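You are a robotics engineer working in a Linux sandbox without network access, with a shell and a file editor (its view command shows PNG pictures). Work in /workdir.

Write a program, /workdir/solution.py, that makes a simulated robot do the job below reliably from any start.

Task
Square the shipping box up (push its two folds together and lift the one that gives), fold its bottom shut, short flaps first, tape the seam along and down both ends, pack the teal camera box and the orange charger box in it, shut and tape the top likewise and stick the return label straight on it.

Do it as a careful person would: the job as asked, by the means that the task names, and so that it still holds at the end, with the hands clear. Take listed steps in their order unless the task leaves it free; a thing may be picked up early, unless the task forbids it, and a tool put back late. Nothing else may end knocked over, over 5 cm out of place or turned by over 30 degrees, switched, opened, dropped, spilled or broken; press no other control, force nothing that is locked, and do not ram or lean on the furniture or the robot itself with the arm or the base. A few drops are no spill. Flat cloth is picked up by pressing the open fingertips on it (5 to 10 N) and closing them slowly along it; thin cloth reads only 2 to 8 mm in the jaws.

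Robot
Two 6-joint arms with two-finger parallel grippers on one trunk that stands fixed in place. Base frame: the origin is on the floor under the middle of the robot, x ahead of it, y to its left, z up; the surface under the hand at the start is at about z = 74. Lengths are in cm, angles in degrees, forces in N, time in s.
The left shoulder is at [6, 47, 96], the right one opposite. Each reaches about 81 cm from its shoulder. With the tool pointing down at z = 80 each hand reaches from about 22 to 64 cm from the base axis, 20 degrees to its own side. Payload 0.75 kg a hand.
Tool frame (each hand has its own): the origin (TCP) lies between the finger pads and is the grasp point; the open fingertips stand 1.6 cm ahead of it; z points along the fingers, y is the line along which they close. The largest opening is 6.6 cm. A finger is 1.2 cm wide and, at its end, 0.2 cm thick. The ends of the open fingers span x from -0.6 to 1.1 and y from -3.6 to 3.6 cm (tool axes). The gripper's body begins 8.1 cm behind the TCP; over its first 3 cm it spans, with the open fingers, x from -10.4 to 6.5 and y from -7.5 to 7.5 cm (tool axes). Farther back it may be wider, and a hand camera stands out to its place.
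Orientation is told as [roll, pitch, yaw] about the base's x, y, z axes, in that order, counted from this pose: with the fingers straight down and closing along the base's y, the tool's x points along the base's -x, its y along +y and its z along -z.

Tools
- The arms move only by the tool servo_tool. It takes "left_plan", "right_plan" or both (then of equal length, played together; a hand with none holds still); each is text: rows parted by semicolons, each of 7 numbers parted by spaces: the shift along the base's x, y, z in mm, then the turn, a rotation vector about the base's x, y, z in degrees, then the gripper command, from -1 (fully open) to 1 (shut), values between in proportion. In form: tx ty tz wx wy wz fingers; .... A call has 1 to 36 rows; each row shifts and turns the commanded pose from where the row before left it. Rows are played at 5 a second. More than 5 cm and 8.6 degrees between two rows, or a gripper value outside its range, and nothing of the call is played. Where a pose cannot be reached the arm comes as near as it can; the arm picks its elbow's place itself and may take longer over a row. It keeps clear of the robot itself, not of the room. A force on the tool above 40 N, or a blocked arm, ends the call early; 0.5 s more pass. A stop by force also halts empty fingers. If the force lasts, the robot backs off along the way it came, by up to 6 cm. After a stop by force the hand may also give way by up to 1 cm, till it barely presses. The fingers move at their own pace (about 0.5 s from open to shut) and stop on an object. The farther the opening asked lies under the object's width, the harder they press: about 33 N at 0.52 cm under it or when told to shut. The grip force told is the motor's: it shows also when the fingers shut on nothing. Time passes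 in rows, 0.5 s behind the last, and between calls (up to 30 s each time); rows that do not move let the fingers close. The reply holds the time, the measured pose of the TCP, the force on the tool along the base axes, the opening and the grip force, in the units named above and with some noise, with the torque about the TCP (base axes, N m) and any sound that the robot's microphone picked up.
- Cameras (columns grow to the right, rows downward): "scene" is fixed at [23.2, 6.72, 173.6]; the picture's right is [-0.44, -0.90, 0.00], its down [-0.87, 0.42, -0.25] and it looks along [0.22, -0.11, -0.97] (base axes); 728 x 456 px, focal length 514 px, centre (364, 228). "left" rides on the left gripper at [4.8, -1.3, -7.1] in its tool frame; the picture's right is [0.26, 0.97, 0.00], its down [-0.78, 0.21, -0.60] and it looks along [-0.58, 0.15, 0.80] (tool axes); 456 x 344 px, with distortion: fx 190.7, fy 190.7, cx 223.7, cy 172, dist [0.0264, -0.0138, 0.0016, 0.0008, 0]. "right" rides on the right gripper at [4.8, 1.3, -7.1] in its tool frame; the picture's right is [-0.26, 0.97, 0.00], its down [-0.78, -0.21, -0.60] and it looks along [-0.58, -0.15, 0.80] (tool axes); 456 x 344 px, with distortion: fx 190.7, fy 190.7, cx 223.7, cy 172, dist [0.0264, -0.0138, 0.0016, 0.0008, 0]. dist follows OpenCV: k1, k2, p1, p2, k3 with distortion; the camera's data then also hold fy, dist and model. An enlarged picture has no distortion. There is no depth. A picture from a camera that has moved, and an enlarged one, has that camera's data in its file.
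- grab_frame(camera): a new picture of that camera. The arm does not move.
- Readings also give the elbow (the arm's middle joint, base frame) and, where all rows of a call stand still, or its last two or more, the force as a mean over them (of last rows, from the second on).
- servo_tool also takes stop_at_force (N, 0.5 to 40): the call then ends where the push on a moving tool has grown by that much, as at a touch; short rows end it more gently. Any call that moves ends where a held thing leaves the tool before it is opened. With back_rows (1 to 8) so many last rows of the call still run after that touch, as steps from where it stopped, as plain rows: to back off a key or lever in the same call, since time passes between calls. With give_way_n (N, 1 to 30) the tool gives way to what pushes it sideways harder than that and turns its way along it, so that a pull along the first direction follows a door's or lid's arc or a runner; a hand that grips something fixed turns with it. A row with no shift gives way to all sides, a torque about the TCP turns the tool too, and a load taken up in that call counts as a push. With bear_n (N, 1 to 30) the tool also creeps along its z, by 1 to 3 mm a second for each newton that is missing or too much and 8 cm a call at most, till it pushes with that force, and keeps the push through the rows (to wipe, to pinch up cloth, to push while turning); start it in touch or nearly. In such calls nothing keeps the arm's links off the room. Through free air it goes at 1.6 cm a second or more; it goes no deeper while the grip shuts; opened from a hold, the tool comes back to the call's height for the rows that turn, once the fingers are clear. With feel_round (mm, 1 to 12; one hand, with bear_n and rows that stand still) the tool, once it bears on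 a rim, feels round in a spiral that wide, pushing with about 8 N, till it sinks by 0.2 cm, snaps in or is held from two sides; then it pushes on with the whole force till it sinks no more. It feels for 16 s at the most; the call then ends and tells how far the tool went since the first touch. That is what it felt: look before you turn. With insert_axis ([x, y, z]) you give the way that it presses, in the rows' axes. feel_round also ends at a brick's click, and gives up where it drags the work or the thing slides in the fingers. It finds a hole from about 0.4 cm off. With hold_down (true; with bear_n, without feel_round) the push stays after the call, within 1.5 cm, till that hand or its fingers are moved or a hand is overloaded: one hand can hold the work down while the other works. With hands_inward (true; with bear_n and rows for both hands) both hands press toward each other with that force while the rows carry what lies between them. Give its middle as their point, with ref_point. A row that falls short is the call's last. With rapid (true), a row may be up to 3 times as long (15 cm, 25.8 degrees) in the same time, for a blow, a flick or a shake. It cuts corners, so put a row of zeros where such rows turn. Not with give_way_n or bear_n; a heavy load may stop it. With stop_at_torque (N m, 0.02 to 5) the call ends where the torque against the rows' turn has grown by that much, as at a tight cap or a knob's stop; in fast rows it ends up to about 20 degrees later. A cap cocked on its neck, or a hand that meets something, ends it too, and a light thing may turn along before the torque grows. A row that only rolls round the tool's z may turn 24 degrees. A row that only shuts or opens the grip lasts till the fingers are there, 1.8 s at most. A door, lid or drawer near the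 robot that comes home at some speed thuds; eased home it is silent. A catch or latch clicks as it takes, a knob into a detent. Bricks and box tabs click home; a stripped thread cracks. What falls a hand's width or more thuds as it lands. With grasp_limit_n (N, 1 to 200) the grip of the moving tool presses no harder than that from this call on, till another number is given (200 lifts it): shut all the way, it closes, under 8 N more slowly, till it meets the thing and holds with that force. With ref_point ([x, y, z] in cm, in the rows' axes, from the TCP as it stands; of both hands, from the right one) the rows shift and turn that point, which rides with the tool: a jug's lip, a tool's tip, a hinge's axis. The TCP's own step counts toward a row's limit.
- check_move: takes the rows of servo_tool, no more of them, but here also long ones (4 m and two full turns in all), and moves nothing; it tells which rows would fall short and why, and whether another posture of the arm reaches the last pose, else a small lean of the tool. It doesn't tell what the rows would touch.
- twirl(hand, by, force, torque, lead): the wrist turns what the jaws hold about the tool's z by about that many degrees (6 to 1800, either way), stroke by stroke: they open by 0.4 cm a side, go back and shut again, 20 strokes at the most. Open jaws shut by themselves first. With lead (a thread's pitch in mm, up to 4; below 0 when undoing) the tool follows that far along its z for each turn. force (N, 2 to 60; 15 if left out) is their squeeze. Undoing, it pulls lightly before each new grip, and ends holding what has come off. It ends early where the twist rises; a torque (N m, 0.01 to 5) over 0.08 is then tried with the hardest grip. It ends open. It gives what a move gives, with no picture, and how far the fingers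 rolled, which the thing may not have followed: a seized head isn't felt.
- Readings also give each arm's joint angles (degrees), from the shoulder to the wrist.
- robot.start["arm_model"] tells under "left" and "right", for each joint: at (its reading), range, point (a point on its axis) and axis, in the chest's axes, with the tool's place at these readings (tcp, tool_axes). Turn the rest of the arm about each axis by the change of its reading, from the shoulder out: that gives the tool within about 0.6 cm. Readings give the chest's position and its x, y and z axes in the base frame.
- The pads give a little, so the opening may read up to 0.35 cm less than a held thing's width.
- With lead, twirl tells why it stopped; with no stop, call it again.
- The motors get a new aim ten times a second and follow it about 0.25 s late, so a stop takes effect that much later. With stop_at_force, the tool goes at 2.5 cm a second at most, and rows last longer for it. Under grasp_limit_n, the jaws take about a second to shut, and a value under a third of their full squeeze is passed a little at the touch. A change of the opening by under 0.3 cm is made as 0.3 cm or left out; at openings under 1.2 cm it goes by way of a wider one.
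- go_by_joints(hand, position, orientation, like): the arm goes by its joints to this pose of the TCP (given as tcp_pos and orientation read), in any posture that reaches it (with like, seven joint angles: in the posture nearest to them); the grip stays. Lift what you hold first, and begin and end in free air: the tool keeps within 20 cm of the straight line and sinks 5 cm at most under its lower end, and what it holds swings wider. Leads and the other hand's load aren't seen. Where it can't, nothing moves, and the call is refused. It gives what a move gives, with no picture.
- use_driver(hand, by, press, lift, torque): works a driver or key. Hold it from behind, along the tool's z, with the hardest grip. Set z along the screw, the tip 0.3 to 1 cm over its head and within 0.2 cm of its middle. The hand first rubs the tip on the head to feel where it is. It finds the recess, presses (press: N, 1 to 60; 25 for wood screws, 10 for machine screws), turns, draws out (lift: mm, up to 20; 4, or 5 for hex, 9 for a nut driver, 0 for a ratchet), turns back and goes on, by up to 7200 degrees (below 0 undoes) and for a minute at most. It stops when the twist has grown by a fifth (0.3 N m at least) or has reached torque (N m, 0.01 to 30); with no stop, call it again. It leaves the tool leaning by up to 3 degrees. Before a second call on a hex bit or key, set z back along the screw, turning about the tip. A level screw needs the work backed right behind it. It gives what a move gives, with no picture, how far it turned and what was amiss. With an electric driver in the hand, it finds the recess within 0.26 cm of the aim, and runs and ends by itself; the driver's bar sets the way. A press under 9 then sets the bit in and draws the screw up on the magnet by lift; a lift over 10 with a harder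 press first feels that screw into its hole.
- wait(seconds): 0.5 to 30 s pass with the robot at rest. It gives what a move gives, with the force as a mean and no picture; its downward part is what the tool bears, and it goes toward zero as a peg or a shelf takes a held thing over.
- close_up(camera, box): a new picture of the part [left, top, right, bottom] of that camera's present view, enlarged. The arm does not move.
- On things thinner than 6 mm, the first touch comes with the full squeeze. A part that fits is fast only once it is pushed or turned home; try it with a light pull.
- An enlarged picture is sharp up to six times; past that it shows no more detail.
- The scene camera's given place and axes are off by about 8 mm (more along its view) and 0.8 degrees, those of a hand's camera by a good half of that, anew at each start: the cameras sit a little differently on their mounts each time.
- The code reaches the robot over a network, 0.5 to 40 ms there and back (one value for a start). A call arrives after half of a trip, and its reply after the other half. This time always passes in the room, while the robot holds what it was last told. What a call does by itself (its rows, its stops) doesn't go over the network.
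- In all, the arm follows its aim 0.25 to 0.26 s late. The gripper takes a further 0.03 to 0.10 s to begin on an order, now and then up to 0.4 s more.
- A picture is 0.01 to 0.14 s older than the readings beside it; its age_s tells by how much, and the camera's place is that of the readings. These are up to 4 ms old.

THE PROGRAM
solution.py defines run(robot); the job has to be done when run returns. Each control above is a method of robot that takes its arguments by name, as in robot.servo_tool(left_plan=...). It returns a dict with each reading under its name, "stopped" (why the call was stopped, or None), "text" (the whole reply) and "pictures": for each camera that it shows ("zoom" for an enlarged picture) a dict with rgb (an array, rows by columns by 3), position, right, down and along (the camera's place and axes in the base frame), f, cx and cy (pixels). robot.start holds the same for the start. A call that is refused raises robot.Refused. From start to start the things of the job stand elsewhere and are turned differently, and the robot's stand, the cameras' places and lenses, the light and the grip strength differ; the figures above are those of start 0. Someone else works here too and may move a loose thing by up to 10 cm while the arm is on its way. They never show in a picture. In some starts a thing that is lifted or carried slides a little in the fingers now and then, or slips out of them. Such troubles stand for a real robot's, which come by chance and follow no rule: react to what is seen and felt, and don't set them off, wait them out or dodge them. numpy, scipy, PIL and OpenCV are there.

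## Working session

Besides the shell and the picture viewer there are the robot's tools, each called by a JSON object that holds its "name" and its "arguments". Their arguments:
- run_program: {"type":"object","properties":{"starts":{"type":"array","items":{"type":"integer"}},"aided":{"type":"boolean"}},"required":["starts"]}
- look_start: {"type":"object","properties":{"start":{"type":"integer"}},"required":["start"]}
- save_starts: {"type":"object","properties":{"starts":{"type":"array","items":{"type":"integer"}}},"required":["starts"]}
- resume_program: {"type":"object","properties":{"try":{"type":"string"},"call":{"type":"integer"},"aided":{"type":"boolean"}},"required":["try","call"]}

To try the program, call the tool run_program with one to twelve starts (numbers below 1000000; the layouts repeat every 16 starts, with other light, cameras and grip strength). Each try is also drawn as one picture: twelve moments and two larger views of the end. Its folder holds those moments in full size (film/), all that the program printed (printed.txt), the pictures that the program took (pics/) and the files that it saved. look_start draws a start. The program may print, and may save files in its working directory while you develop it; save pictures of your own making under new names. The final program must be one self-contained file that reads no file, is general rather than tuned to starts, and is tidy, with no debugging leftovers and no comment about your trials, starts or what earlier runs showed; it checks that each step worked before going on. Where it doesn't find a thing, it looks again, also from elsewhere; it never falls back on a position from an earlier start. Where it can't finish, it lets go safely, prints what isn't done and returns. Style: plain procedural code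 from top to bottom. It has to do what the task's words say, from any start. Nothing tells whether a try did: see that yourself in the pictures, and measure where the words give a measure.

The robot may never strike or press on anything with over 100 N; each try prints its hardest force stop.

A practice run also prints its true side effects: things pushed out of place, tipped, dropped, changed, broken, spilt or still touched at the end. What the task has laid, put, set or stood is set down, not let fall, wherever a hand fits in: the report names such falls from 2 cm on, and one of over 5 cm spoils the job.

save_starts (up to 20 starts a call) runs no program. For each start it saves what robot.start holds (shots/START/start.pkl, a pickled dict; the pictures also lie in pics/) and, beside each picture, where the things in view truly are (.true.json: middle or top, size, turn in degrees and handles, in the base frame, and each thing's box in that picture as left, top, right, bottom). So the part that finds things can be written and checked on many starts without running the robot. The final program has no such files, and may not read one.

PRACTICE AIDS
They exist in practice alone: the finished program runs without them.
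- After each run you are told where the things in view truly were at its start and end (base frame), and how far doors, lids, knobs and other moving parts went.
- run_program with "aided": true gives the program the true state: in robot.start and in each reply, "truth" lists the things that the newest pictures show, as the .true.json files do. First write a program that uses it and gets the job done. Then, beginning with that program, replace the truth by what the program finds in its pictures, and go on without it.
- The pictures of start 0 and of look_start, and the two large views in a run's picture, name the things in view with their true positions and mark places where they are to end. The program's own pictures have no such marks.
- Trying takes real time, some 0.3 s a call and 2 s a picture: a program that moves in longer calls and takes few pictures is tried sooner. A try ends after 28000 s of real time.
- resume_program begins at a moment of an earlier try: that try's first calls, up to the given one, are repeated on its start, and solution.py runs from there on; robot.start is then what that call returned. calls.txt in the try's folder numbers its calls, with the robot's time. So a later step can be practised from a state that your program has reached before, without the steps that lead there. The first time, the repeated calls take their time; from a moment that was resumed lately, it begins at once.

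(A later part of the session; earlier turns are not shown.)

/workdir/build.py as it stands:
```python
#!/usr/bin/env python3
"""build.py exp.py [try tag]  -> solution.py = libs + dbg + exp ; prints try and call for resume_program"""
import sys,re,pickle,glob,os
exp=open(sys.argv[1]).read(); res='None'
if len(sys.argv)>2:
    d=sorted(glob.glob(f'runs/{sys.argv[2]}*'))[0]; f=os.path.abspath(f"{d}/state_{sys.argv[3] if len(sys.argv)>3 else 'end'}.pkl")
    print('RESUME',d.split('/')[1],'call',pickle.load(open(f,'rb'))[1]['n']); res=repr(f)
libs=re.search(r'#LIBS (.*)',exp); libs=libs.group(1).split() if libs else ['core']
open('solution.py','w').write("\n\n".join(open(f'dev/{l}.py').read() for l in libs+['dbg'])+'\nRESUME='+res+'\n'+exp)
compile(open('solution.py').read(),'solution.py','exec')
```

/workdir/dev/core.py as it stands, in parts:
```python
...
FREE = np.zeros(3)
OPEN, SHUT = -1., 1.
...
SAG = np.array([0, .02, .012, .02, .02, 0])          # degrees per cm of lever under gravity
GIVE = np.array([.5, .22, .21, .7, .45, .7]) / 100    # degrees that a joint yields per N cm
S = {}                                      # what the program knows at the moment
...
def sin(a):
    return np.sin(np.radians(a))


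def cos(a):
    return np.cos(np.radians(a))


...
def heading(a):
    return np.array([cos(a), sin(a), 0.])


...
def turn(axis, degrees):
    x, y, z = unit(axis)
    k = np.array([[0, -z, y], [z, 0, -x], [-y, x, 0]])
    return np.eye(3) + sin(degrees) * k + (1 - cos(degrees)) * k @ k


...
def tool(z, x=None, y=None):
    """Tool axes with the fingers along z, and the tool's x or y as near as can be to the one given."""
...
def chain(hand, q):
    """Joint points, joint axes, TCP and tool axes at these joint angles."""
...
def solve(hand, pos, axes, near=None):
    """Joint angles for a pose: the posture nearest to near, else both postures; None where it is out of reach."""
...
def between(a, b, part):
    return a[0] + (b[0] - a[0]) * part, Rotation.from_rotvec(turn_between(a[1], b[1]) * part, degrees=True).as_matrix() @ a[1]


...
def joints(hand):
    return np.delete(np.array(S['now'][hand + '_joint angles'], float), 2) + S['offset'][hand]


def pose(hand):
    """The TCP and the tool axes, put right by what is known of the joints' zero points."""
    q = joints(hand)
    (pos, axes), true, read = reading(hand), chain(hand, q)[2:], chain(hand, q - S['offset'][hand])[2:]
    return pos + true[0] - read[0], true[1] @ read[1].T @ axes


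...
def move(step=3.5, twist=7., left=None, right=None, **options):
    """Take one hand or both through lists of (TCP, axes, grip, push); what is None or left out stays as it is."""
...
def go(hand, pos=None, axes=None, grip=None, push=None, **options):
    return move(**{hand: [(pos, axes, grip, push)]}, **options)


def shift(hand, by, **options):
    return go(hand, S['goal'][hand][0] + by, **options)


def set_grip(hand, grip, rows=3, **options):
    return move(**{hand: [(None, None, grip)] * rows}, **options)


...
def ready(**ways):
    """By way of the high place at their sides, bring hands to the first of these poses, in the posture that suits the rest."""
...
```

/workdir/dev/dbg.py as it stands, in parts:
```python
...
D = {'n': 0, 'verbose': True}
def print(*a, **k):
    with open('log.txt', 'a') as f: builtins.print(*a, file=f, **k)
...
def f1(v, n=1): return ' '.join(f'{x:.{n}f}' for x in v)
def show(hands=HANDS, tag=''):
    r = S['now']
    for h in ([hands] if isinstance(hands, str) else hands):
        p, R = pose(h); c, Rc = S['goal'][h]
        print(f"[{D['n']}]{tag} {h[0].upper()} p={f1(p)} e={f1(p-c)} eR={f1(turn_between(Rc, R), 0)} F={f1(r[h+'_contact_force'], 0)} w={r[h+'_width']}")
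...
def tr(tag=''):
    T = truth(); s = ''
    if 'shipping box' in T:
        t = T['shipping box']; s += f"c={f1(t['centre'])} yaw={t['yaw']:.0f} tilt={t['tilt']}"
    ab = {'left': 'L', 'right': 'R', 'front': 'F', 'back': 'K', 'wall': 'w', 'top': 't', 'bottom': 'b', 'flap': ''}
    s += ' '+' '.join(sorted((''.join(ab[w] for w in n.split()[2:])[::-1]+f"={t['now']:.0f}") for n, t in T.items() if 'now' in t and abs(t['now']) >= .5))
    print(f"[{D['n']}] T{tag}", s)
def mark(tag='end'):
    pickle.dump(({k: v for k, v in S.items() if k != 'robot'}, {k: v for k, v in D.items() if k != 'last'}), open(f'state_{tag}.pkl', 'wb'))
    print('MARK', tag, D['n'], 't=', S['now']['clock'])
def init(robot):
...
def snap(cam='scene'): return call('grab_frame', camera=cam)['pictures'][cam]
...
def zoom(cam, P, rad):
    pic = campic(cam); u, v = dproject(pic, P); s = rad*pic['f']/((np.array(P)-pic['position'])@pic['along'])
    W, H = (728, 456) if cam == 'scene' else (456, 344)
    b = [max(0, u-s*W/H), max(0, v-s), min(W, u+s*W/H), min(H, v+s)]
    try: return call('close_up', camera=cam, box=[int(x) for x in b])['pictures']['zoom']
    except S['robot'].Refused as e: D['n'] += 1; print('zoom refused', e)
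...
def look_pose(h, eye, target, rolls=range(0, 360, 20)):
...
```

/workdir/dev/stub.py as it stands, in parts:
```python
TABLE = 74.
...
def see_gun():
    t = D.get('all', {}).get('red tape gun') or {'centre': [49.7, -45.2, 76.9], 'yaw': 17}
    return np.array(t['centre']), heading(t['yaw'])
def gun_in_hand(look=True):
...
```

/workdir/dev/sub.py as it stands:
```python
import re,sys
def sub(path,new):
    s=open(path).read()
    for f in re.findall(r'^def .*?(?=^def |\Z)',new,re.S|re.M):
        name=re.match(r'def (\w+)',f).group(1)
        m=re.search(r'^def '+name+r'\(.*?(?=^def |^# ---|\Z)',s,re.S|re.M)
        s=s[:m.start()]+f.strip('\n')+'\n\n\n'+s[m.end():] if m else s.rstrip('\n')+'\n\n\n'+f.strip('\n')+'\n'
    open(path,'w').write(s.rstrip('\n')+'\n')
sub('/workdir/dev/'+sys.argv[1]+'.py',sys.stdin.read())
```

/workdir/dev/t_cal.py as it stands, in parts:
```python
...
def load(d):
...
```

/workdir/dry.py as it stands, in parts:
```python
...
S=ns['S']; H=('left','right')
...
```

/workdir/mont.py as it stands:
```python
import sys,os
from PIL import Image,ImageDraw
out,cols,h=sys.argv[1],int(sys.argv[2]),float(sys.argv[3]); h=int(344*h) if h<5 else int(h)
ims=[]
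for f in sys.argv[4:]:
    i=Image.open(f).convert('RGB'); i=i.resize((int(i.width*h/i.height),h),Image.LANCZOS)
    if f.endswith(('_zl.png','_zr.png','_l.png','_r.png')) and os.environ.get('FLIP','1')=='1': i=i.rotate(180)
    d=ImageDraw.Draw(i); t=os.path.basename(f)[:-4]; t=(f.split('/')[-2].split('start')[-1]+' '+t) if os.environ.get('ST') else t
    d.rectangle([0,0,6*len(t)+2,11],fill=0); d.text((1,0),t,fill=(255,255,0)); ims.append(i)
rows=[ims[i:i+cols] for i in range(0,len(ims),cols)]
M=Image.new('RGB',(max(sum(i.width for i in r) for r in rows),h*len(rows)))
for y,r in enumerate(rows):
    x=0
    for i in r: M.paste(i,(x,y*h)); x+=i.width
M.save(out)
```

```bash
cd /workdir && ./l 055 140; ./crop 055 280,100,620,370 .8 5 1
```

```text
== 055_start3
[139] T c=38.8 -14.2 87.1 yaw=-18 tilt=90 bF=1 bK=-88 bL=103 bR=103 wK=92 wL=88 wR=88
[41.7 -6.5 74. ] [-0.95  0.31 -0.  ]
left [29, -8]
right [11, 11]
[146] L p=44.0 6.9 92.5 e=-0.0 -0.2 0.2 eR=-0 0 -0 F=-6 4 4 w=0.25
[146] R p=37.3 -13.8 97.5 e=0.1 -0.1 -0.1 eR=-0 0 -0 F=-0 1 4 w=0.24
[147] T c=38.8 -14.2 87.1 yaw=-18 tilt=90 bF=1 bK=-89 bL=101 bR=101 tK=1 wK=92 wL=88 wR=88
[148] L p=44.2 7.2 92.5 e=0.2 0.1 0.2 eR=-0 0 0 F=-3 4 2 w=0.25
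[148] R p=38.6 -10.8 96.7 e=0.3 -0.3 0.3 eR=0 -0 -1 F=-9 -17 -1 w=0.26
[149] T c=39.1 -14.1 87.6 yaw=-18 tilt=92 bF=34 bK=-87 bL=98 bR=98 wK=92 wL=88 wR=88
[150] T c=39.1 -14.1 87.1 yaw=-18 tilt=90 bF=13 bK=-89 bL=96 bR=96 tF=0 tK=3 wK=92 wL=88 wR=88
[158] T c=39.1 -14.2 87.1 yaw=-18 tilt=90 bF=13 bK=-88 bL=96 bR=96 tF=0 tK=2 wK=92 wL=88 wR=88
[159] L p=44.5 7.4 92.5 e=0.5 0.3 0.2 eR=-0 0 0 F=-0 3 3 w=0.24
[159] R p=38.9 -10.6 97.9 e=0.1 0.1 0.7 eR=1 -1 0 F=-7 -8 6 w=0.0
[160] T c=40.0 -14.0 87.1 yaw=-18 tilt=90 bF=45 bK=-88 bL=96 bR=92 tF=0 tK=4 wK=91 wL=89 wR=89
[161] L p=44.5 7.4 92.5 e=0.5 0.2 0.2 eR=-0 -0 0 F=0 1 2 w=0.24
[161] R p=40.4 -10.0 94.0 e=0.2 0.0 0.5 eR=1 -1 -0 F=-0 3 13 w=0.0
[162] T c=40.3 -14.1 87.1 yaw=-18 tilt=90 bF=90 bK=-88 bL=96 bR=92 tF=1 tK=4 wK=90 wL=90 wR=90
MARK right 162 t= 286.1
[163] L p=42.7 2.7 97.6 e=0.3 0.3 -0.0 eR=-0 -0 1 F=-10 15 -7 w=0.25
[163] R p=40.4 -10.0 93.9 e=0.2 0.0 0.5 eR=1 -0 0 F=0 -0 14 w=0.0
[164] T c=40.2 -14.3 87.1 yaw=-17 tilt=90 bF=90 bK=-6 bL=96 bR=94 tF=2 tK=1 wK=90 wL=90 wR=90
[165] T c=40.2 -14.4 87.1 yaw=-17 tilt=90 bF=90 bK=-39 bL=96 bR=94 tF=3 wK=90 wL=90 wR=90
[170] T c=40.2 -14.4 87.1 yaw=-17 tilt=90 bF=90 bK=-39 bL=96 bR=94 tF=3 wK=90 wL=90 wR=90
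[171] L p=43.0 5.3 98.6 e=0.1 0.2 -0.5 eR=0 0 0 F=2 1 -7 w=0.0
[171] R p=40.4 -9.9 93.9 e=0.1 0.1 0.5 eR=1 -0 -0 F=-1 1 13 w=0.0
[172] T c=40.1 -14.6 87.1 yaw=-17 tilt=90 bF=90 bK=-15 bL=96 bR=94 tF=4 tK=-0 wK=90 wL=90 wR=90
[173] L p=37.2 -1.4 94.2 e=-0.2 -0.3 0.8 eR=-1 -0 0 F=2 -1 18 w=0.0
[173] R p=40.3 -9.9 93.9 e=0.1 0.1 0.5 eR=1 -0 -0 F=-1 -1 12 w=0.0
[174] T c=39.9 -15.1 87.1 yaw=-17 tilt=90 bF=91 bK=91 bL=96 bR=97 tF=8 tK=-1 wK=90 wL=90 wR=90
MARK left 174 t= 316.1
[175] L p=36.2 -5.2 94.1 e=0.1 -0.1 0.7 eR=-1 -0 0 F=-2 3 16 w=0.0
[175] R p=40.3 -9.9 93.9 e=0.1 0.1 0.4 eR=1 -0 -0 F=-1 1 12 w=0.0
[176] T c=40.0 -15.1 87.1 yaw=-17 tilt=90 bF=91 bK=88 bL=100 bR=102 tF=8 wK=90 wL=90 wR=90
[178] L p=36.1 -5.2 94.1 e=0.1 -0.1 0.7 eR=-1 -0 0 F=-2 4 17 w=0.0
[178] R p=46.9 -29.2 127.9 e=-0.2 -0.1 0.4 eR=-0 -1 -0 F=3 -0 -4 w=0.0
[179] T c=40.0 -15.1 87.1 yaw=-17 tilt=90 bF=91 bK=88 bL=101 bR=104 tF=8 wK=90 wL=90 wR=90
(array([42.35, -7.25, 74.  ]), array([-0.96,  0.29, -0.  ]), array([ 0.29,  0.96, -0.  ]))
MARK shut 179 t= 324.6
```

```bash
cd /workdir
python3 dev/sub.py steps <<'E'
def gun_axes(m, psi):
    """The gun's axes when it is drawn along m with its nose sloping down and back by psi."""
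    return tool(-m * cos(psi) - Z * sin(psi), y=-m * sin(psi) + Z * cos(psi))


def take_gun(g, a, m, phi=65, at=-6.5):
    b = np.cross(Z, a); S['gun_side'] = 1
    lying, inhand, hold = tool(a, y=b), turn(Y, phi), np.array([-.1, -1.7, at])
    rim = np.array([[x, -5 + 1.3 * sin(k), 14 + 1.3 * cos(k)] for x in (2.9, -2.5) for k in range(0, 360, 30)])

    def raised(part):
        _, axes = between((g, lying), (g, gun_axes(m, 75)), part)
        pos = g + lying @ [0, -5, 14] - 12 * part * X + axes @ (hold - [0, -5, 14])
        pos[2] = TABLE - ((rim - hold) @ axes[2]).min() + .2 * part
        return pos, axes @ inhand
    way = [raised(k / 10) for k in range(11)]
    start, axes = way[0]
    ready(right=[(start + 12 * Z, axes), *way])
    move(right=[(start - 5 * axes[:, 2], None, OPEN), (start,)], step=1.5)
    set_grip('right', SHUT, 5); gun_in_hand()
    for part in (way[1:4], way[4:7], way[7:]):
        move(right=part, step=1.2, twist=4); gun_in_hand()
    shift('right', 12 * Z, step=1.5); gun_in_hand()


def at_roller(P, G):
    rol, Gt = D['inhand']; R = G @ Gt.T
    return P - R @ rol, R
E
cat > dev/e29.py <<'E'
#LIBS core stub steps
def peek(c,m):
    keep = D['inhand']; rol,G=gun_in_hand(); D['inhand'] = keep
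    p,R=pose('right'); P=p+R@rol-c; print('      s,v,z =', f1([P@m,P@np.cross(m,Z),P[2]]), 'lag', f1(p-S['goal']['right'][0]))
def exp(robot):
    init(robot)
    c, m = np.array([42.35, -7.25, 74]), heading(163)
    g, a = see_gun(); take_gun(g, a, m); show(); mark('gun')
    P = lambda s, z: c + s*m + z*Z
    move(right=[at_roller(P(-17, 13)-12*Y, gun_axes(m, 85)), at_roller(P(-16, 13), gun_axes(m, 85))], step=2, twist=4); gun_in_hand(); mark('beside')
    for s in (-13.5, -12.5, -11.5, -10.5, -9.5):
        move(right=[at_roller(P(s, 13), gun_axes(m, 85))], step=.5); peek(c,m)
    tr(); mark('pressed')
    for z in (15, 17):
        move(right=[at_roller(P(-9.5, z), gun_axes(m, 85))], step=.5); peek(c,m)
    move(right=[at_roller(P(-10.5, 19), gun_axes(m, 82)), at_roller(P(-10, 19.6), gun_axes(m, 80))], step=.5); peek(c,m)
    move(right=[(*at_roller(P(-9.5, 19.5), gun_axes(m, 80)), None, -8*Z), at_roller(P(-5, 19.5), gun_axes(m, 80))], step=.5); peek(c,m)
    zoom('scene', P(-9, 18), 9); snap('right'); snap('left'); tr(); mark('corner')
E
python3 build.py dev/e29.py 055 shut && python3 dry.py 3 | grep -v -e tips -e unseen -e '^    '
```

```text
RESUME 055_start3 call 179
MARK gun 205 t= 25.699999999999953
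MARK beside 209 t= 29.99999999999994
MARK pressed 229 t= 35.09999999999995
MARK corner 248 t= 42.50000000000003

dry t= 43
```

{"name": "resume_program", "arguments": {"try": "055_start3", "call": 179, "aided": true}}

```text
start 3: the program ran to its end; ended at 370 s after 39 calls; force stops 0; side effects: parcel back bottom is still touched; parcel front bottom is still touched; tape gun is still touched; picture: runs/056_start3/film.png
truly, at the start (base frame, cm): shipping box middle [41.5, 0.0, 74.2], turned -70.0 degrees; teal camera box middle [47.2, 26.9, 76.1], turned -158.0 degrees; shipping box inside top [37.3, -1.5, 82.3], turned -70.0 degrees; orange charger box middle [33.0, 24.6, 75.7], turned 14.0 degrees; return label middle [61.4, 30.5, 81.5], turned -112.0 degrees; shipping box left bottom flap middle [32.3, -0.1, 74.8], turned to 0.0 degrees (shut 90.0, open 0.0); shipping box front bottom flap middle [32.9, -3.1, 74.2], turned to 0.0 degrees (shut 90.0, open 0.0); shipping box left wall middle [40.5, 2.8, 74.8], turned to 2.0 degrees (shut 90.0, open 0.0); shipping box back bottom flap middle [38.3, -18.2, 75.1], turned to 0.0 degrees (shut 90.0, open 0.0); shipping box back wall middle [46.9, -15.1, 75.1], turned to 178.0 degrees (shut 90.0, open 0.0); shipping box left top flap middle [48.7, 5.8, 74.8], turned to 0.0 degrees (shut 90.0, open 0.0); shipping box front top flap middle [50.1, 3.0, 74.2], turned to 0.0 degrees (shut 90.0, open 0.0); shipping box back top flap middle [55.5, -12.0, 75.1], turned to 0.0 degrees (shut 90.0, open 0.0); label feeder middle [63.8, 29.5, 77.7], turned -112.0 degrees
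truly, at the end (base frame, cm): shipping box middle [39.9, -15.1, 87.1], turned -17.0 degrees; teal camera box middle [47.1, 27.0, 76.1], turned -159.0 degrees; shipping box inside top [42.4, -7.4, 91.6], turned -17.0 degrees; orange charger box middle [33.0, 24.6, 75.7], turned 14.0 degrees; return label middle [61.4, 30.5, 81.5], turned -112.0 degrees; shipping box left bottom flap middle [35.4, -5.2, 91.0], turned to 101.4 degrees (shut 90.0, open 0.0); shipping box back bottom flap middle [43.5, -3.4, 92.3], turned to 88.2 degrees (shut 90.0, open 0.0); shipping box left wall middle [31.6, -4.0, 87.1], turned to 90.4 degrees (shut 90.0, open 0.0); shipping box front bottom flap middle [41.1, -11.3, 92.1], turned to 91.1 degrees (shut 90.0, open 0.0); red tape gun middle [52.8, -11.9, 105.9], turned -21.0 degrees; shipping box back wall middle [44.7, 0.5, 87.2], turned to 89.6 degrees (shut 90.0, open 0.0); shipping box right bottom flap middle [49.2, -9.5, 90.8], turned to 104.4 degrees (shut 90.0, open 0.0); shipping box left top flap middle [31.7, -3.9, 78.4], turned to -0.0 degrees (shut 90.0, open 0.0); shipping box right wall middle [53.0, -10.6, 87.1], turned to 90.4 degrees (shut 90.0, open 0.0); shipping box leaflet middle [77.7, -13.2, 87.3], turned -90.0 degrees
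truly, parts that move: shipping box left bottom flap turns from 90 (shut) to 0 (open) degrees: 0 at the start, 0 to 102.6 on the way, 101.4 at the end; shipping box front bottom flap turns from 90 (shut) to 0 (open) degrees: 0 at the start, 0 to 91.1 on the way, 91.1 at the end; shipping box left wall turns from 90 (shut) to 0 (open) degrees: 2 at the start, 2 to 90.4 on the way, 90.4 at the end; shipping box back bottom flap turns from 90 (shut) to 0 (open) degrees: 0 at the start, -88.8 to 90.6 on the way, 88.2 at the end; shipping box back wall turns from 90 (shut) to 0 (open) degrees: 178 at the start, 89.6 to 178 on the way, 89.6 at the end; shipping box left top flap turns from 90 (shut) to 0 (open) degrees: 0 at the start, 0 to 0 on the way, -0 at the end; shipping box front top flap turns from 90 (shut) to 0 (open) degrees: 0 at the start, 0 to 8.3 on the way, 8.1 at the end; shipping box back top flap turns from 90 (shut) to 0 (open) degrees: 0 at the start, -0.7 to 4.4 on the way, -0.6 at the end
```

```bash
cd /workdir && ./l 056 140; ls runs/056*/p*.png | xargs -n1 basename | tr '\n' ' '
```

```text
== 056_start3
[187] gun phi=-65 pry=-1 h=2.8 0.6 -1.1 roller=64.5 -46.0 76.9 w=2.19 F=-4 -0 2
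[189] gun phi=-65 pry=-0 h=3.3 0.5 -0.8 roller=60.3 -45.3 76.6 w=2.17 F=1 0 -9
[191] gun phi=-65 pry=-0 h=3.4 0.1 -0.5 roller=56.3 -45.0 75.9 w=2.17 F=-8 2 -4
[193] gun phi=-66 pry=0 h=3.3 -0.5 -0.2 roller=52.0 -44.9 75.4 w=2.17 F=-8 5 -1
[195] gun phi=-65 pry=0 h=3.3 -0.5 -0.1 roller=51.8 -44.8 86.5 w=2.17 F=3 -2 -10
[195] L p=36.1 -5.2 94.1 e=0.1 -0.1 0.7 eR=-1 -0 0 F=-2 2 17 w=0.0
[195] R p=50.5 -45.6 107.2 e=0.0 -0.2 -0.9 eR=0 2 -0 F=3 -2 -10 w=2.17
MARK gun 195 t= 351.6
[197] gun phi=-66 pry=-0 h=3.1 -0.4 -0.3 roller=57.0 -12.2 86.7 w=2.17 F=-15 -4 -6
MARK beside 197 t= 355.8
[199] gun phi=-65 pry=-0 h=3.0 -0.5 -0.4 roller=54.8 -11.2 85.3 w=2.17 F=20 7 -4
      s,v,z = -13.0 -0.2 11.3 lag 0.2 0.2 -1.7
[201] gun phi=-65 pry=-0 h=3.0 -0.5 -0.4 roller=54.4 -11.2 85.3 w=2.17 F=19 6 -4
      s,v,z = -12.6 -0.3 11.3 lag 0.4 -0.0 -1.6
[203] gun phi=-65 pry=0 h=3.0 -0.5 -0.5 roller=54.2 -11.6 85.5 w=2.17 F=20 6 -4
      s,v,z = -12.6 -0.7 11.5 lag 0.7 -0.5 -1.5
[205] gun phi=-65 pry=1 h=3.0 -0.5 -0.5 roller=54.2 -11.9 85.5 w=2.17 F=20 4 -4
      s,v,z = -12.7 -1.0 11.5 lag 1.0 -0.8 -1.4
[207] gun phi=-65 pry=2 h=3.0 -0.6 -0.5 roller=54.2 -11.9 85.6 w=2.18 F=20 4 -5
      s,v,z = -12.7 -1.0 11.6 lag 1.2 -1.1 -1.3
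[207] T c=40.0 -15.1 87.1 yaw=-17 tilt=90 bF=91 bK=88 bL=101 bR=104 tF=8 tK=-0 wK=90 wL=90 wR=90
MARK pressed 207 t= 361.6
[209] gun phi=-65 pry=2 h=3.0 -0.6 -0.4 roller=54.2 -11.8 87.5 w=2.17 F=8 2 -11
      s,v,z = -12.6 -0.9 13.5 lag 1.1 -1.1 -1.4
[211] gun phi=-65 pry=2 h=2.9 -0.6 -0.4 roller=54.2 -11.8 89.5 w=2.17 F=8 0 -11
      s,v,z = -12.6 -0.9 15.5 lag 1.1 -1.1 -1.4
[213] gun phi=-64 pry=2 h=3.0 -0.6 -0.5 roller=54.2 -11.4 92.5 w=2.18 F=19 5 -0
      s,v,z = -12.5 -0.5 18.5 lag 1.0 -0.8 -1.1
[214] >> heard: rip
[215] gun phi=-64 pry=11 h=2.7 -1.0 -0.5 roller=53.8 -12.6 91.1 w=2.43 F=20 5 -4
      s,v,z = -12.5 -1.8 17.1 lag 2.0 -1.6 -2.8
[218] T c=39.9 -15.1 87.1 yaw=-17 tilt=90 bF=91 bK=88 bL=101 bR=104 wK=90 wL=90 wR=90
MARK corner 218 t= 369.4
p187_s.png p189_s.png p191_s.png p193_s.png p195_s.png p197_s.png p199_s.png p201_s.png p203_s.png p205_s.png p207_s.png p209_s.png p211_s.png p213_s.png p215_s.png p216_zs.png p217_r.png p218_l.png 
```

```bash
cd /workdir && python3 mont.py pics/m.png 2 .95 runs/056_start3/p216_zs.png runs/056_start3/p215_s.png runs/056_start3/p217_r.png runs/056_start3/p218_l.png
```

```text
(no output)
```

View /workdir/pics/m.png

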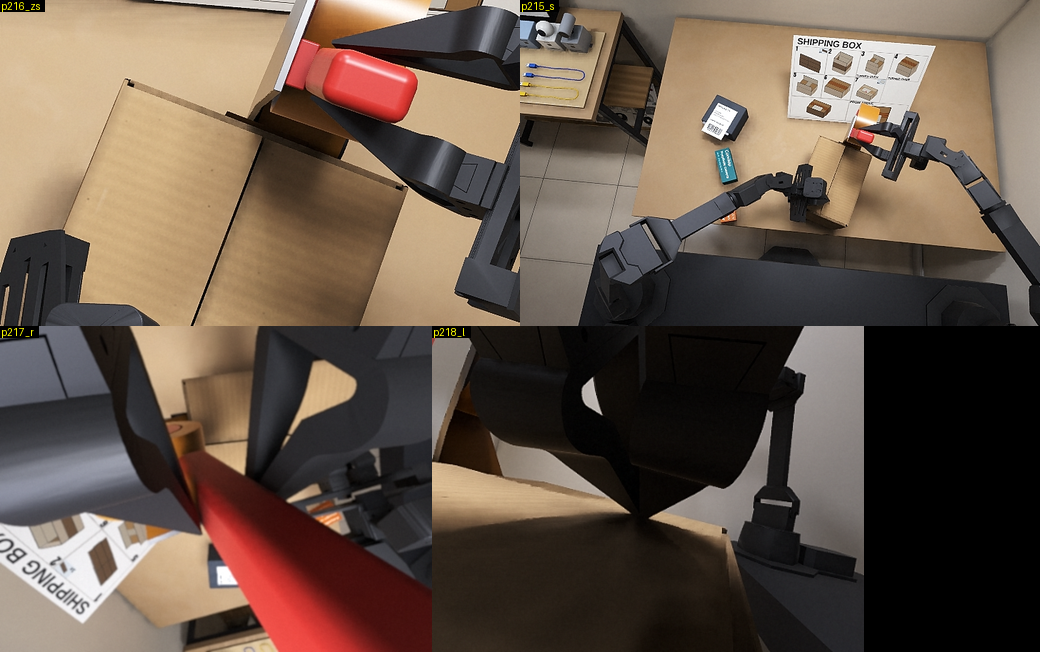

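```bash
cd /workdir && python3 - <<'E'
import json
for l in open('runs/056_start3/data.jsonl'):
    d=json.loads(l)
    if d['n'] in (214,): print(d['r']['text'][:1500]); print([k for k in d['r'] if not k.startswith(('left','right'))]); print([t for t in d['r'].get('truth',[]) if 'tape' in t['name']])
E
grep -h "heard" runs/*/log.txt | sed 's/.*>> //' | sort | uniq -c
```

```text
clock: 369.4
left_tcp_pos: [36.27, -5.16, 94.31]
left_orientation: [-0.2, -56.5, -93.3]
left_contact_force: [-0.6, 2.7, 17.6]
left_wrist_torque: [-0.07, -0.08, 0.06]
left_width: 0.0
left_grasp_force: 23.7
left_joint angles: [48.6, 30.8, 0.0, 85.6, 68.5, 39.2, -91.8]
left_elbow: [19.49, 31.61, 118.72]
right_tcp_pos: [49.53, -12.11, 112.75]
right_orientation: [24.6, 64.4, -87.8]
right_contact_force: [19.5, 4.9, -3.7]
right_wrist_torque: [-0.18, -0.71, 0.14]
right_width: 2.43
right_grasp_force: 29.8
right_joint angles: [26.9, 8.9, 0.0, 89.1, 63.3, 39.8, 94.7]
right_elbow: [15.41, -42.2, 124.7]
right joints allow a turn about the tool's z of: [70.0, -270.0]
chest position: [-0.02, 0.02, 96.0]
chest axes: [[1.0, 0.0, 0.0], [0.0, 1.0, 0.0], [0.0, 0.0, 1.0]]
heard: rip
['stopped', 'text', 'clock', 'chest position', 'chest axes', 'heard', 'truth']
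[{'name': 'red tape gun', 'centre': [52.8, -11.9, 105.9], 'size': [30.7, 12.5, 5.8], 'yaw': -21.0, 'tilt': 88, 'foot_top_z': [89.3, 122.6], 'handles': [[47.7, -10.1, 113.8]]}]
      1 heard: rip
```

```bash
cd /workdir && python3 - <<'E'
import json,pickle
exec(open('dev/core.py').read()); np.set_printoptions(precision=2,suppress=True,linewidth=200)
s,_=pickle.load(open('runs/056_start3/state_gun.pkl','rb')); S.update(s)
for l in open('runs/056_start3/data.jsonl'):
    d=json.loads(l)
    if d['name']!='servo_tool' or d['n']<192: continue
    S['now']=d['r']; q=joints('right'); g=solve('right',np.array(d['goal']['right'][0]),np.array(d['goal']['right'][1]),q)
    P,A,t,m=chain('right',q); com=t+m@turn(Y,-65)@[0,1.7,6.5]; lev=np.cross(A,com-P)[:,2]
    print(d['n'],'err',q-g,' W',((q-g)/(-GIVE*lev+1e-9))[1:5], lev)
E
```

```text
192 err [ 0.01  0.12  0.22 -0.25  0.19  0.28]  W [ 1.23  3.85  2.4  -4.45] [  0.   -43.68 -27.68  14.84   9.29  -2.95]
194 err [-0.19  0.84  0.44 -0.32 -0.04  0.51]  W [8.67 6.46 2.6  2.23] [  0.   -43.8  -32.18  17.64   3.61  -2.85]
196 err [ 0.49  0.05  0.29 -0.51 -0.44  0.77]  W [  0.33   3.17   5.74 -21.24] [  0.   -62.91 -42.83  12.77  -4.61  -1.99]
198 err [ 0.22  1.68 -0.37 -0.95  0.14  1.14]  W [12.37 -4.18 10.95  9.07] [  0.   -61.65 -42.64  12.37  -3.36  -1.91]
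200 err [-0.02  1.5  -0.28 -0.8  -0.    0.15]  W [11.13 -3.08  9.48 -0.02] [  0.   -61.12 -42.87  12.11  -3.17  -2.  ]
202 err [-0.59  1.36 -0.06 -0.64 -0.25 -1.1 ]  W [ 10.21  -0.64   7.79 -18.65] [  0.   -60.6  -43.09  11.79  -2.98  -2.11]
204 err [-0.99  1.38 -0.23 -0.57 -0.31 -2.12]  W [ 10.41  -2.51   7.03 -23.96] [  0.   -60.17 -43.32  11.51  -2.85  -2.22]
206 err [-1.31  1.25 -0.2  -0.98 -0.57 -2.79]  W [  9.51  -2.17  12.58 -43.97] [  0.   -59.67 -43.54  11.1   -2.87  -2.32]
208 err [-1.21  1.11  0.04 -0.98 -0.51 -3.06]  W [  8.43   0.44  12.52 -26.72] [  0.   -59.63 -43.91  11.23  -4.24  -2.33]
210 err [-1.11  1.13  0.1  -1.04 -0.56 -2.94]  W [  8.62   1.1   13.11 -22.33] [  0.   -59.68 -44.19  11.31  -5.58  -2.32]
212 err [-0.95  0.95  0.03 -0.87 -0.26 -1.68]  W [ 7.31  0.33 12.08 -7.48] [  0.   -59.31 -45.5   10.27  -7.67  -2.7 ]
214 err [-2.13  2.11  0.67 -1.6  -0.39 -3.87]  W [ 16.92   6.97  26.81 -11.43] [  0.   -56.79 -45.81   8.51  -7.55  -2.8 ]
```

```bash
cd /workdir && python3 - <<'E'
import json,pickle
exec(open('dev/core.py').read()); np.set_printoptions(precision=2,suppress=True,linewidth=200)
s,_=pickle.load(open('runs/056_start3/state_gun.pkl','rb')); S.update(s)
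for l in open('runs/056_start3/data.jsonl'):
    d=json.loads(l)
    if d['name']!='servo_tool' or d['n']<188: continue
    S['now']=r=d['r']; q=joints('right')-S['offset']['right']; g=solve('right',np.array(d['aim']['right'][0]),np.array(d['aim']['right'][1]),q)
    P,A,t,m=chain('right',q); F=np.array(r['right_contact_force']); T=np.array(r['right_wrist_torque'])
    tau=np.cross(A,t-P)@F/100+A@T
    print(d['n'],'err',q-g,' tau',tau, 'ratio',(q-g)/tau)
E
```

```text
188 err [-0.02  1.58  0.69 -0.97 -0.31  0.58]  tau [ 0.04  2.95  1.56 -0.56 -0.57 -0.07] ratio [-0.53  0.54  0.44  1.71  0.55 -8.6 ]
190 err [ 0.46  0.41  0.93 -0.96 -0.24  1.14]  tau [ 1.46  1.86  3.74 -1.21  1.23  0.12] ratio [ 0.31  0.22  0.25  0.79 -0.19  9.18]
192 err [ 0.21  0.45  1.   -0.74 -0.26  0.08]  tau [ 2.2   0.19  2.6  -1.32  1.32  0.03] ratio [ 0.09  2.42  0.39  0.56 -0.19  2.61]
194 err [ 0.01  2.13  1.27 -0.47 -0.36  0.31]  tau [-1.18  4.57  2.45 -1.48 -1.34  0.09] ratio [-0.01  0.47  0.52  0.32  0.27  3.31]
196 err [ 0.29  0.79  1.26 -0.6  -0.13  0.57]  tau [ 2.87  1.65  4.2  -0.84  3.08  0.19] ratio [ 0.1   0.48  0.3   0.71 -0.04  2.92]
198 err [ 0.02  3.35 -0.36 -1.43  0.43  1.34]  tau [-2.85  4.99 -0.75 -0.17 -2.9   0.  ] ratio [ -0.01   0.67   0.48   8.25  -0.15 679.8 ]
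200 err [-0.22  3.16 -0.26 -1.28  0.29  0.35]  tau [-3.13  4.96 -0.83 -0.24 -2.94 -0.12] ratio [ 0.07  0.64  0.31  5.23 -0.1  -3.04]
202 err [-0.79  3.01 -0.04 -1.11  0.03 -0.9 ]  tau [-3.26  4.84 -1.15 -0.25 -3.07 -0.26] ratio [ 0.24  0.62  0.03  4.47 -0.01  3.46]
204 err [-1.19  3.02 -0.21 -1.03 -0.03 -1.92]  tau [-4.25  4.44 -1.35 -0.41 -3.25 -0.45] ratio [0.28 0.68 0.15 2.52 0.01 4.23]
206 err [-1.51  2.88 -0.18 -1.44 -0.29 -2.59]  tau [-4.49  4.71 -1.43 -0.66 -3.43 -0.7 ] ratio [0.34 0.61 0.12 2.18 0.09 3.7 ]
208 err [-1.41  2.73  1.03 -1.05 -0.69 -3.26]  tau [-2.02  6.63  2.97 -1.56 -1.59 -0.51] ratio [0.7  0.41 0.35 0.67 0.43 6.39]
210 err [-1.31  2.76  1.09 -1.1  -0.71 -3.14]  tau [-2.76  7.06  3.31 -1.73 -1.56 -0.47] ratio [0.48 0.39 0.33 0.64 0.46 6.68]
212 err [-1.15  2.57  0.07 -0.92  0.11 -1.48]  tau [-3.8   3.53 -1.76 -0.28 -3.04 -0.29] ratio [ 0.3   0.73 -0.04  3.25 -0.04  5.09]
214 err [-2.33  2.72 -0.02 -1.16 -0.25 -4.07]  tau [-4.54  4.75 -1.27 -0.86 -3.28 -0.72] ratio [0.51 0.57 0.02 1.34 0.08 5.67]
```

```bash
cd /workdir && sed -i 's/GIVE = np.array(\[.5, .22, .21, .7, .45, .7\]) \/ 100 /GIVE = np.array([.5, .3, .25, .7, .45, 5.]) \/ 100  /' dev/core.py && grep -n "^GIVE" dev/core.py && cat > dev/e30.py <<'E'
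#LIBS core stub steps
def exp(robot):
    init(robot)
    c, m = np.array([42.35, -7.25, 74]), heading(163)
    P = lambda s, z: c + s*m + z*Z
    move(right=[(*at_roller(P(-12, 18.5), gun_axes(m, 84)), None, FREE)], step=.7)
    go('left', push=FREE); shift('left', 12*Z+8*Y)
    v=np.cross(m,Z); p,R=look_pose('left', P(-17,17)+20*v, P(-11,14)); ready(left=[(p+6*Z,R),(p,R)]); go('left',p,R)
    zoom('left',P(-11,15),8)
    move(right=[at_roller(P(-16, 20), gun_axes(m, 84))], step=.7)
    zoom('left',P(-11,15),8)
    move(right=[at_roller(P(-18, 26), gun_axes(m, 84))], step=.7)
    zoom('left',P(-11,17),10)
E
python3 build.py dev/e30.py 056 corner && python3 dry.py 3 | grep -v -e tips -e unseen -e '^    '
```

```text
21:GIVE = np.array([.5, .3, .25, .7, .45, 5.]) / 100     # degrees that a joint yields per N cm
RESUME 056_start3 call 218
  !![230] right LIMIT (9, None)

dry t= 26
```

```bash
cd /workdir && sed -i 's/P(-18, 26)/P(-16, 24)/' dev/e30.py && python3 build.py dev/e30.py 056 corner && python3 dry.py 3 | grep -v -e tips -e unseen -e '^    '
```

```text
RESUME 056_start3 call 218

dry t= 25
```

{"name": "resume_program", "arguments": {"try": "056_start3", "call": 218, "aided": true}}

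```text
start 3: the program ran to its end; ended at 396 s after 13 calls; force stops 0; side effects: tape gun is still touched; picture: runs/057_start3/film.png
truly, at the start (base frame, cm): shipping box middle [41.5, 0.0, 74.2], turned -70.0 degrees; teal camera box middle [47.2, 26.9, 76.1], turned -158.0 degrees; shipping box inside top [37.3, -1.5, 82.3], turned -70.0 degrees; orange charger box middle [33.0, 24.6, 75.7], turned 14.0 degrees; return label middle [61.4, 30.5, 81.5], turned -112.0 degrees; shipping box left bottom flap middle [32.3, -0.1, 74.8], turned to 0.0 degrees (shut 90.0, open 0.0); shipping box front bottom flap middle [32.9, -3.1, 74.2], turned to 0.0 degrees (shut 90.0, open 0.0); shipping box left wall middle [40.5, 2.8, 74.8], turned to 2.0 degrees (shut 90.0, open 0.0); shipping box back bottom flap middle [38.3, -18.2, 75.1], turned to 0.0 degrees (shut 90.0, open 0.0); shipping box back wall middle [46.9, -15.1, 75.1], turned to 178.0 degrees (shut 90.0, open 0.0); shipping box left top flap middle [48.7, 5.8, 74.8], turned to 0.0 degrees (shut 90.0, open 0.0); shipping box front top flap middle [50.1, 3.0, 74.2], turned to 0.0 degrees (shut 90.0, open 0.0); shipping box back top flap middle [55.5, -12.0, 75.1], turned to 0.0 degrees (shut 90.0, open 0.0); label feeder middle [63.8, 29.5, 77.7], turned -112.0 degrees
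truly, at the end (base frame, cm): shipping box middle [39.6, -13.0, 87.1], turned -18.0 degrees; teal camera box middle [47.1, 27.0, 76.1], turned -159.0 degrees; shipping box inside top [42.1, -5.3, 91.6], turned -18.0 degrees; orange charger box middle [33.0, 24.6, 75.7], turned 14.0 degrees; return label middle [61.4, 30.5, 81.5], turned -112.0 degrees; red tape gun middle [61.2, -13.3, 111.8], turned -28.0 degrees; shipping box right wall middle [52.8, -8.8, 87.1], turned to 90.0 degrees (shut 90.0, open 0.0); shipping box right bottom flap middle [48.9, -7.5, 91.7], turned to 92.0 degrees (shut 90.0, open 0.0); shipping box right top flap middle [52.8, -8.8, 78.4], turned to 0.0 degrees (shut 90.0, open 0.0); shipping box back bottom flap middle [44.1, 0.8, 95.9], turned to 26.3 degrees (shut 90.0, open 0.0); shipping box front bottom flap middle [40.6, -9.9, 94.6], turned to 53.8 degrees (shut 90.0, open 0.0); shipping box leaflet middle [77.7, -13.2, 87.3], turned -90.0 degrees; shipping box left bottom flap middle [35.4, -3.0, 91.4], turned to 95.7 degrees (shut 90.0, open 0.0); shipping box left wall middle [31.5, -1.8, 87.1], turned to 90.0 degrees (shut 90.0, open 0.0); shipping box left top flap middle [31.5, -1.8, 78.4], turned to -0.0 degrees (shut 90.0, open 0.0); label feeder middle [63.8, 29.5, 77.7], turned -112.0 degrees
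truly, parts that move: shipping box left bottom flap turns from 90 (shut) to 0 (open) degrees: 0 at the start, 0 to 101.4 on the way, 95.7 at the end; shipping box front bottom flap turns from 90 (shut) to 0 (open) degrees: 0 at the start, 0 to 91.1 on the way, 53.8 at the end; shipping box left wall turns from 90 (shut) to 0 (open) degrees: 2 at the start, 2 to 90.4 on the way, 90 at the end; shipping box back bottom flap turns from 90 (shut) to 0 (open) degrees: 0 at the start, 0 to 88.2 on the way, 26.3 at the end; shipping box back wall turns from 90 (shut) to 0 (open) degrees: 178 at the start, 178 to 178 on the way, 178 at the end; shipping box left top flap turns from 90 (shut) to 0 (open) degrees: 0 at the start, 0 to 0 on the way, -0 at the end; shipping box front top flap turns from 90 (shut) to 0 (open) degrees: 0 at the start, 0 to 0 on the way, 0 at the end; shipping box back top flap turns from 90 (shut) to 0 (open) degrees: 0 at the start, 0 to 0 on the way, 0 at the end
```

```bash
cd /workdir && ./l 057 140; ./m 057 3 1
```

```text
== 057_start3cut: /workdir/runs/057_start3/log.txt: No such file or directory
```

View /workdir/pics/m.png

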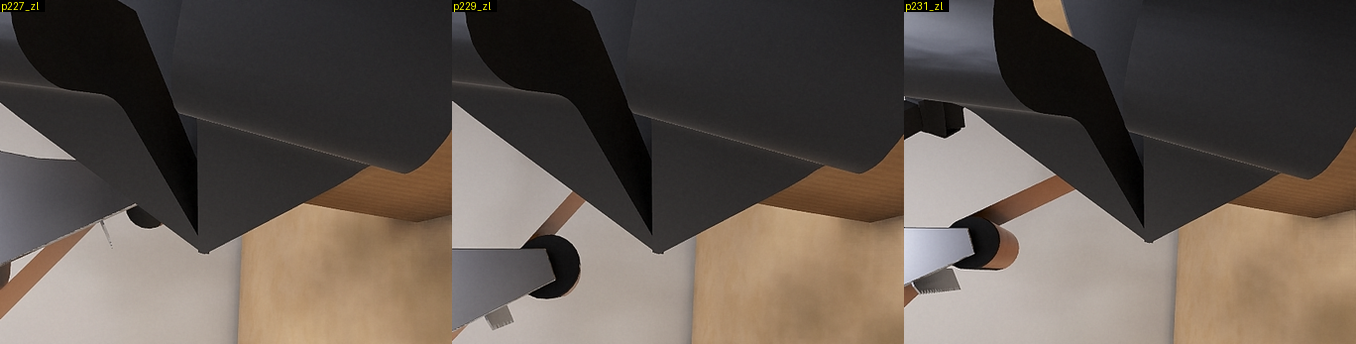

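```bash
cd /workdir && cat > dev/e30.py <<'E'
#LIBS core stub steps
def exp(robot):
    init(robot)
    c, m = np.array([42.1, -5.3, 74]), heading(162)
    P = lambda s, z: c + s*m + z*Z
    set_grip('left', OPEN)
    v=np.cross(m,Z); p,R=look_pose('left', P(-21,19)+17*v, P(-11,18)); go('left',p,R)
    zoom('left',P(-11,15),8); snap('left'); zoom('scene', P(-13,18), 9)
E
python3 build.py dev/e30.py 057 230 && python3 dry.py 3 | grep -v -e tips -e unseen -e '^    '; tail -3 runs/057*/calls.txt | cut -c1-100
```

```text
RESUME 057_start3 call 230
  !![232] left LIMIT (0, None)

dry t= 4
229 393.8 s close_up
230 395.6 s servo_tool
231 395.6 s close_up
```

```bash
cd /workdir && sed -i 's/P(-21,19)+17\*v/P(-17,16)+19*v/' dev/e30.py; python3 build.py dev/e30.py 057 230 && python3 dry.py 3 | grep -v -e tips -e unseen -e '^    '
```

```text
RESUME 057_start3 call 230
  !![232] left LIMIT (0, array([ 27.,  71.,  31.,  90.,  60., 160.]))

dry t= 2
```

{"name": "resume_program", "arguments": {"try": "057_start3", "call": 230, "aided": true}}

```text
start 3: the program ran to its end; ended at 398 s after 5 calls; force stops 0; side effects: tape gun is still touched; picture: runs/058_start3/film.png
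truly, at the start (base frame, cm): shipping box middle [41.5, 0.0, 74.2], turned -70.0 degrees; teal camera box middle [47.2, 26.9, 76.1], turned -158.0 degrees; shipping box inside top [37.3, -1.5, 82.3], turned -70.0 degrees; orange charger box middle [33.0, 24.6, 75.7], turned 14.0 degrees; return label middle [61.4, 30.5, 81.5], turned -112.0 degrees; shipping box left bottom flap middle [32.3, -0.1, 74.8], turned to 0.0 degrees (shut 90.0, open 0.0); shipping box front bottom flap middle [32.9, -3.1, 74.2], turned to 0.0 degrees (shut 90.0, open 0.0); shipping box left wall middle [40.5, 2.8, 74.8], turned to 2.0 degrees (shut 90.0, open 0.0); shipping box back bottom flap middle [38.3, -18.2, 75.1], turned to 0.0 degrees (shut 90.0, open 0.0); shipping box back wall middle [46.9, -15.1, 75.1], turned to 178.0 degrees (shut 90.0, open 0.0); shipping box left top flap middle [48.7, 5.8, 74.8], turned to 0.0 degrees (shut 90.0, open 0.0); shipping box front top flap middle [50.1, 3.0, 74.2], turned to 0.0 degrees (shut 90.0, open 0.0); shipping box back top flap middle [55.5, -12.0, 75.1], turned to 0.0 degrees (shut 90.0, open 0.0); label feeder middle [63.8, 29.5, 77.7], turned -112.0 degrees
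truly, at the end (base frame, cm): shipping box middle [39.6, -13.0, 87.1], turned -18.0 degrees; teal camera box middle [47.1, 27.0, 76.1], turned -159.0 degrees; shipping box inside top [42.1, -5.3, 91.6], turned -18.0 degrees; orange charger box middle [33.0, 24.6, 75.7], turned 14.0 degrees; return label middle [61.4, 30.5, 81.5], turned -112.0 degrees; red tape gun middle [61.2, -13.3, 111.8], turned -28.0 degrees; shipping box right wall middle [52.8, -8.8, 87.1], turned to 90.0 degrees (shut 90.0, open 0.0); shipping box right bottom flap middle [48.9, -7.5, 91.7], turned to 92.0 degrees (shut 90.0, open 0.0); shipping box back wall middle [44.7, 2.5, 87.1], turned to 90.0 degrees (shut 90.0, open 0.0); shipping box right top flap middle [52.8, -8.8, 78.4], turned to 0.0 degrees (shut 90.0, open 0.0); shipping box back bottom flap middle [44.1, 0.8, 95.9], turned to 26.3 degrees (shut 90.0, open 0.0); shipping box back top flap middle [44.7, 2.4, 78.0], turned to 1.8 degrees (shut 90.0, open 0.0); shipping box front bottom flap middle [40.6, -9.9, 94.6], turned to 53.8 degrees (shut 90.0, open 0.0); shipping box leaflet middle [77.7, -13.2, 87.3], turned -90.0 degrees; shipping box left bottom flap middle [35.4, -3.0, 91.4], turned to 95.7 degrees (shut 90.0, open 0.0); shipping box left wall middle [31.5, -1.8, 87.1], turned to 90.0 degrees (shut 90.0, open 0.0)
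truly, parts that move: shipping box left bottom flap turns from 90 (shut) to 0 (open) degrees: 0 at the start, 0 to 101.4 on the way, 95.7 at the end; shipping box front bottom flap turns from 90 (shut) to 0 (open) degrees: 0 at the start, 0 to 91.1 on the way, 53.8 at the end; shipping box left wall turns from 90 (shut) to 0 (open) degrees: 2 at the start, 2 to 90.4 on the way, 90 at the end; shipping box back bottom flap turns from 90 (shut) to 0 (open) degrees: 0 at the start, 0 to 88.2 on the way, 26.3 at the end; shipping box back wall turns from 90 (shut) to 0 (open) degrees: 178 at the start, 90 to 178 on the way, 90 at the end; shipping box left top flap turns from 90 (shut) to 0 (open) degrees: 0 at the start, 0 to 0 on the way, -0 at the end; shipping box front top flap turns from 90 (shut) to 0 (open) degrees: 0 at the start, 0 to 0 on the way, 0 at the end; shipping box back top flap turns from 90 (shut) to 0 (open) degrees: 0 at the start, 0 to 1.8 on the way, 1.8 at the end
```

```bash
cd /workdir && ./m 058 3 1
```

```text
(no output)
```

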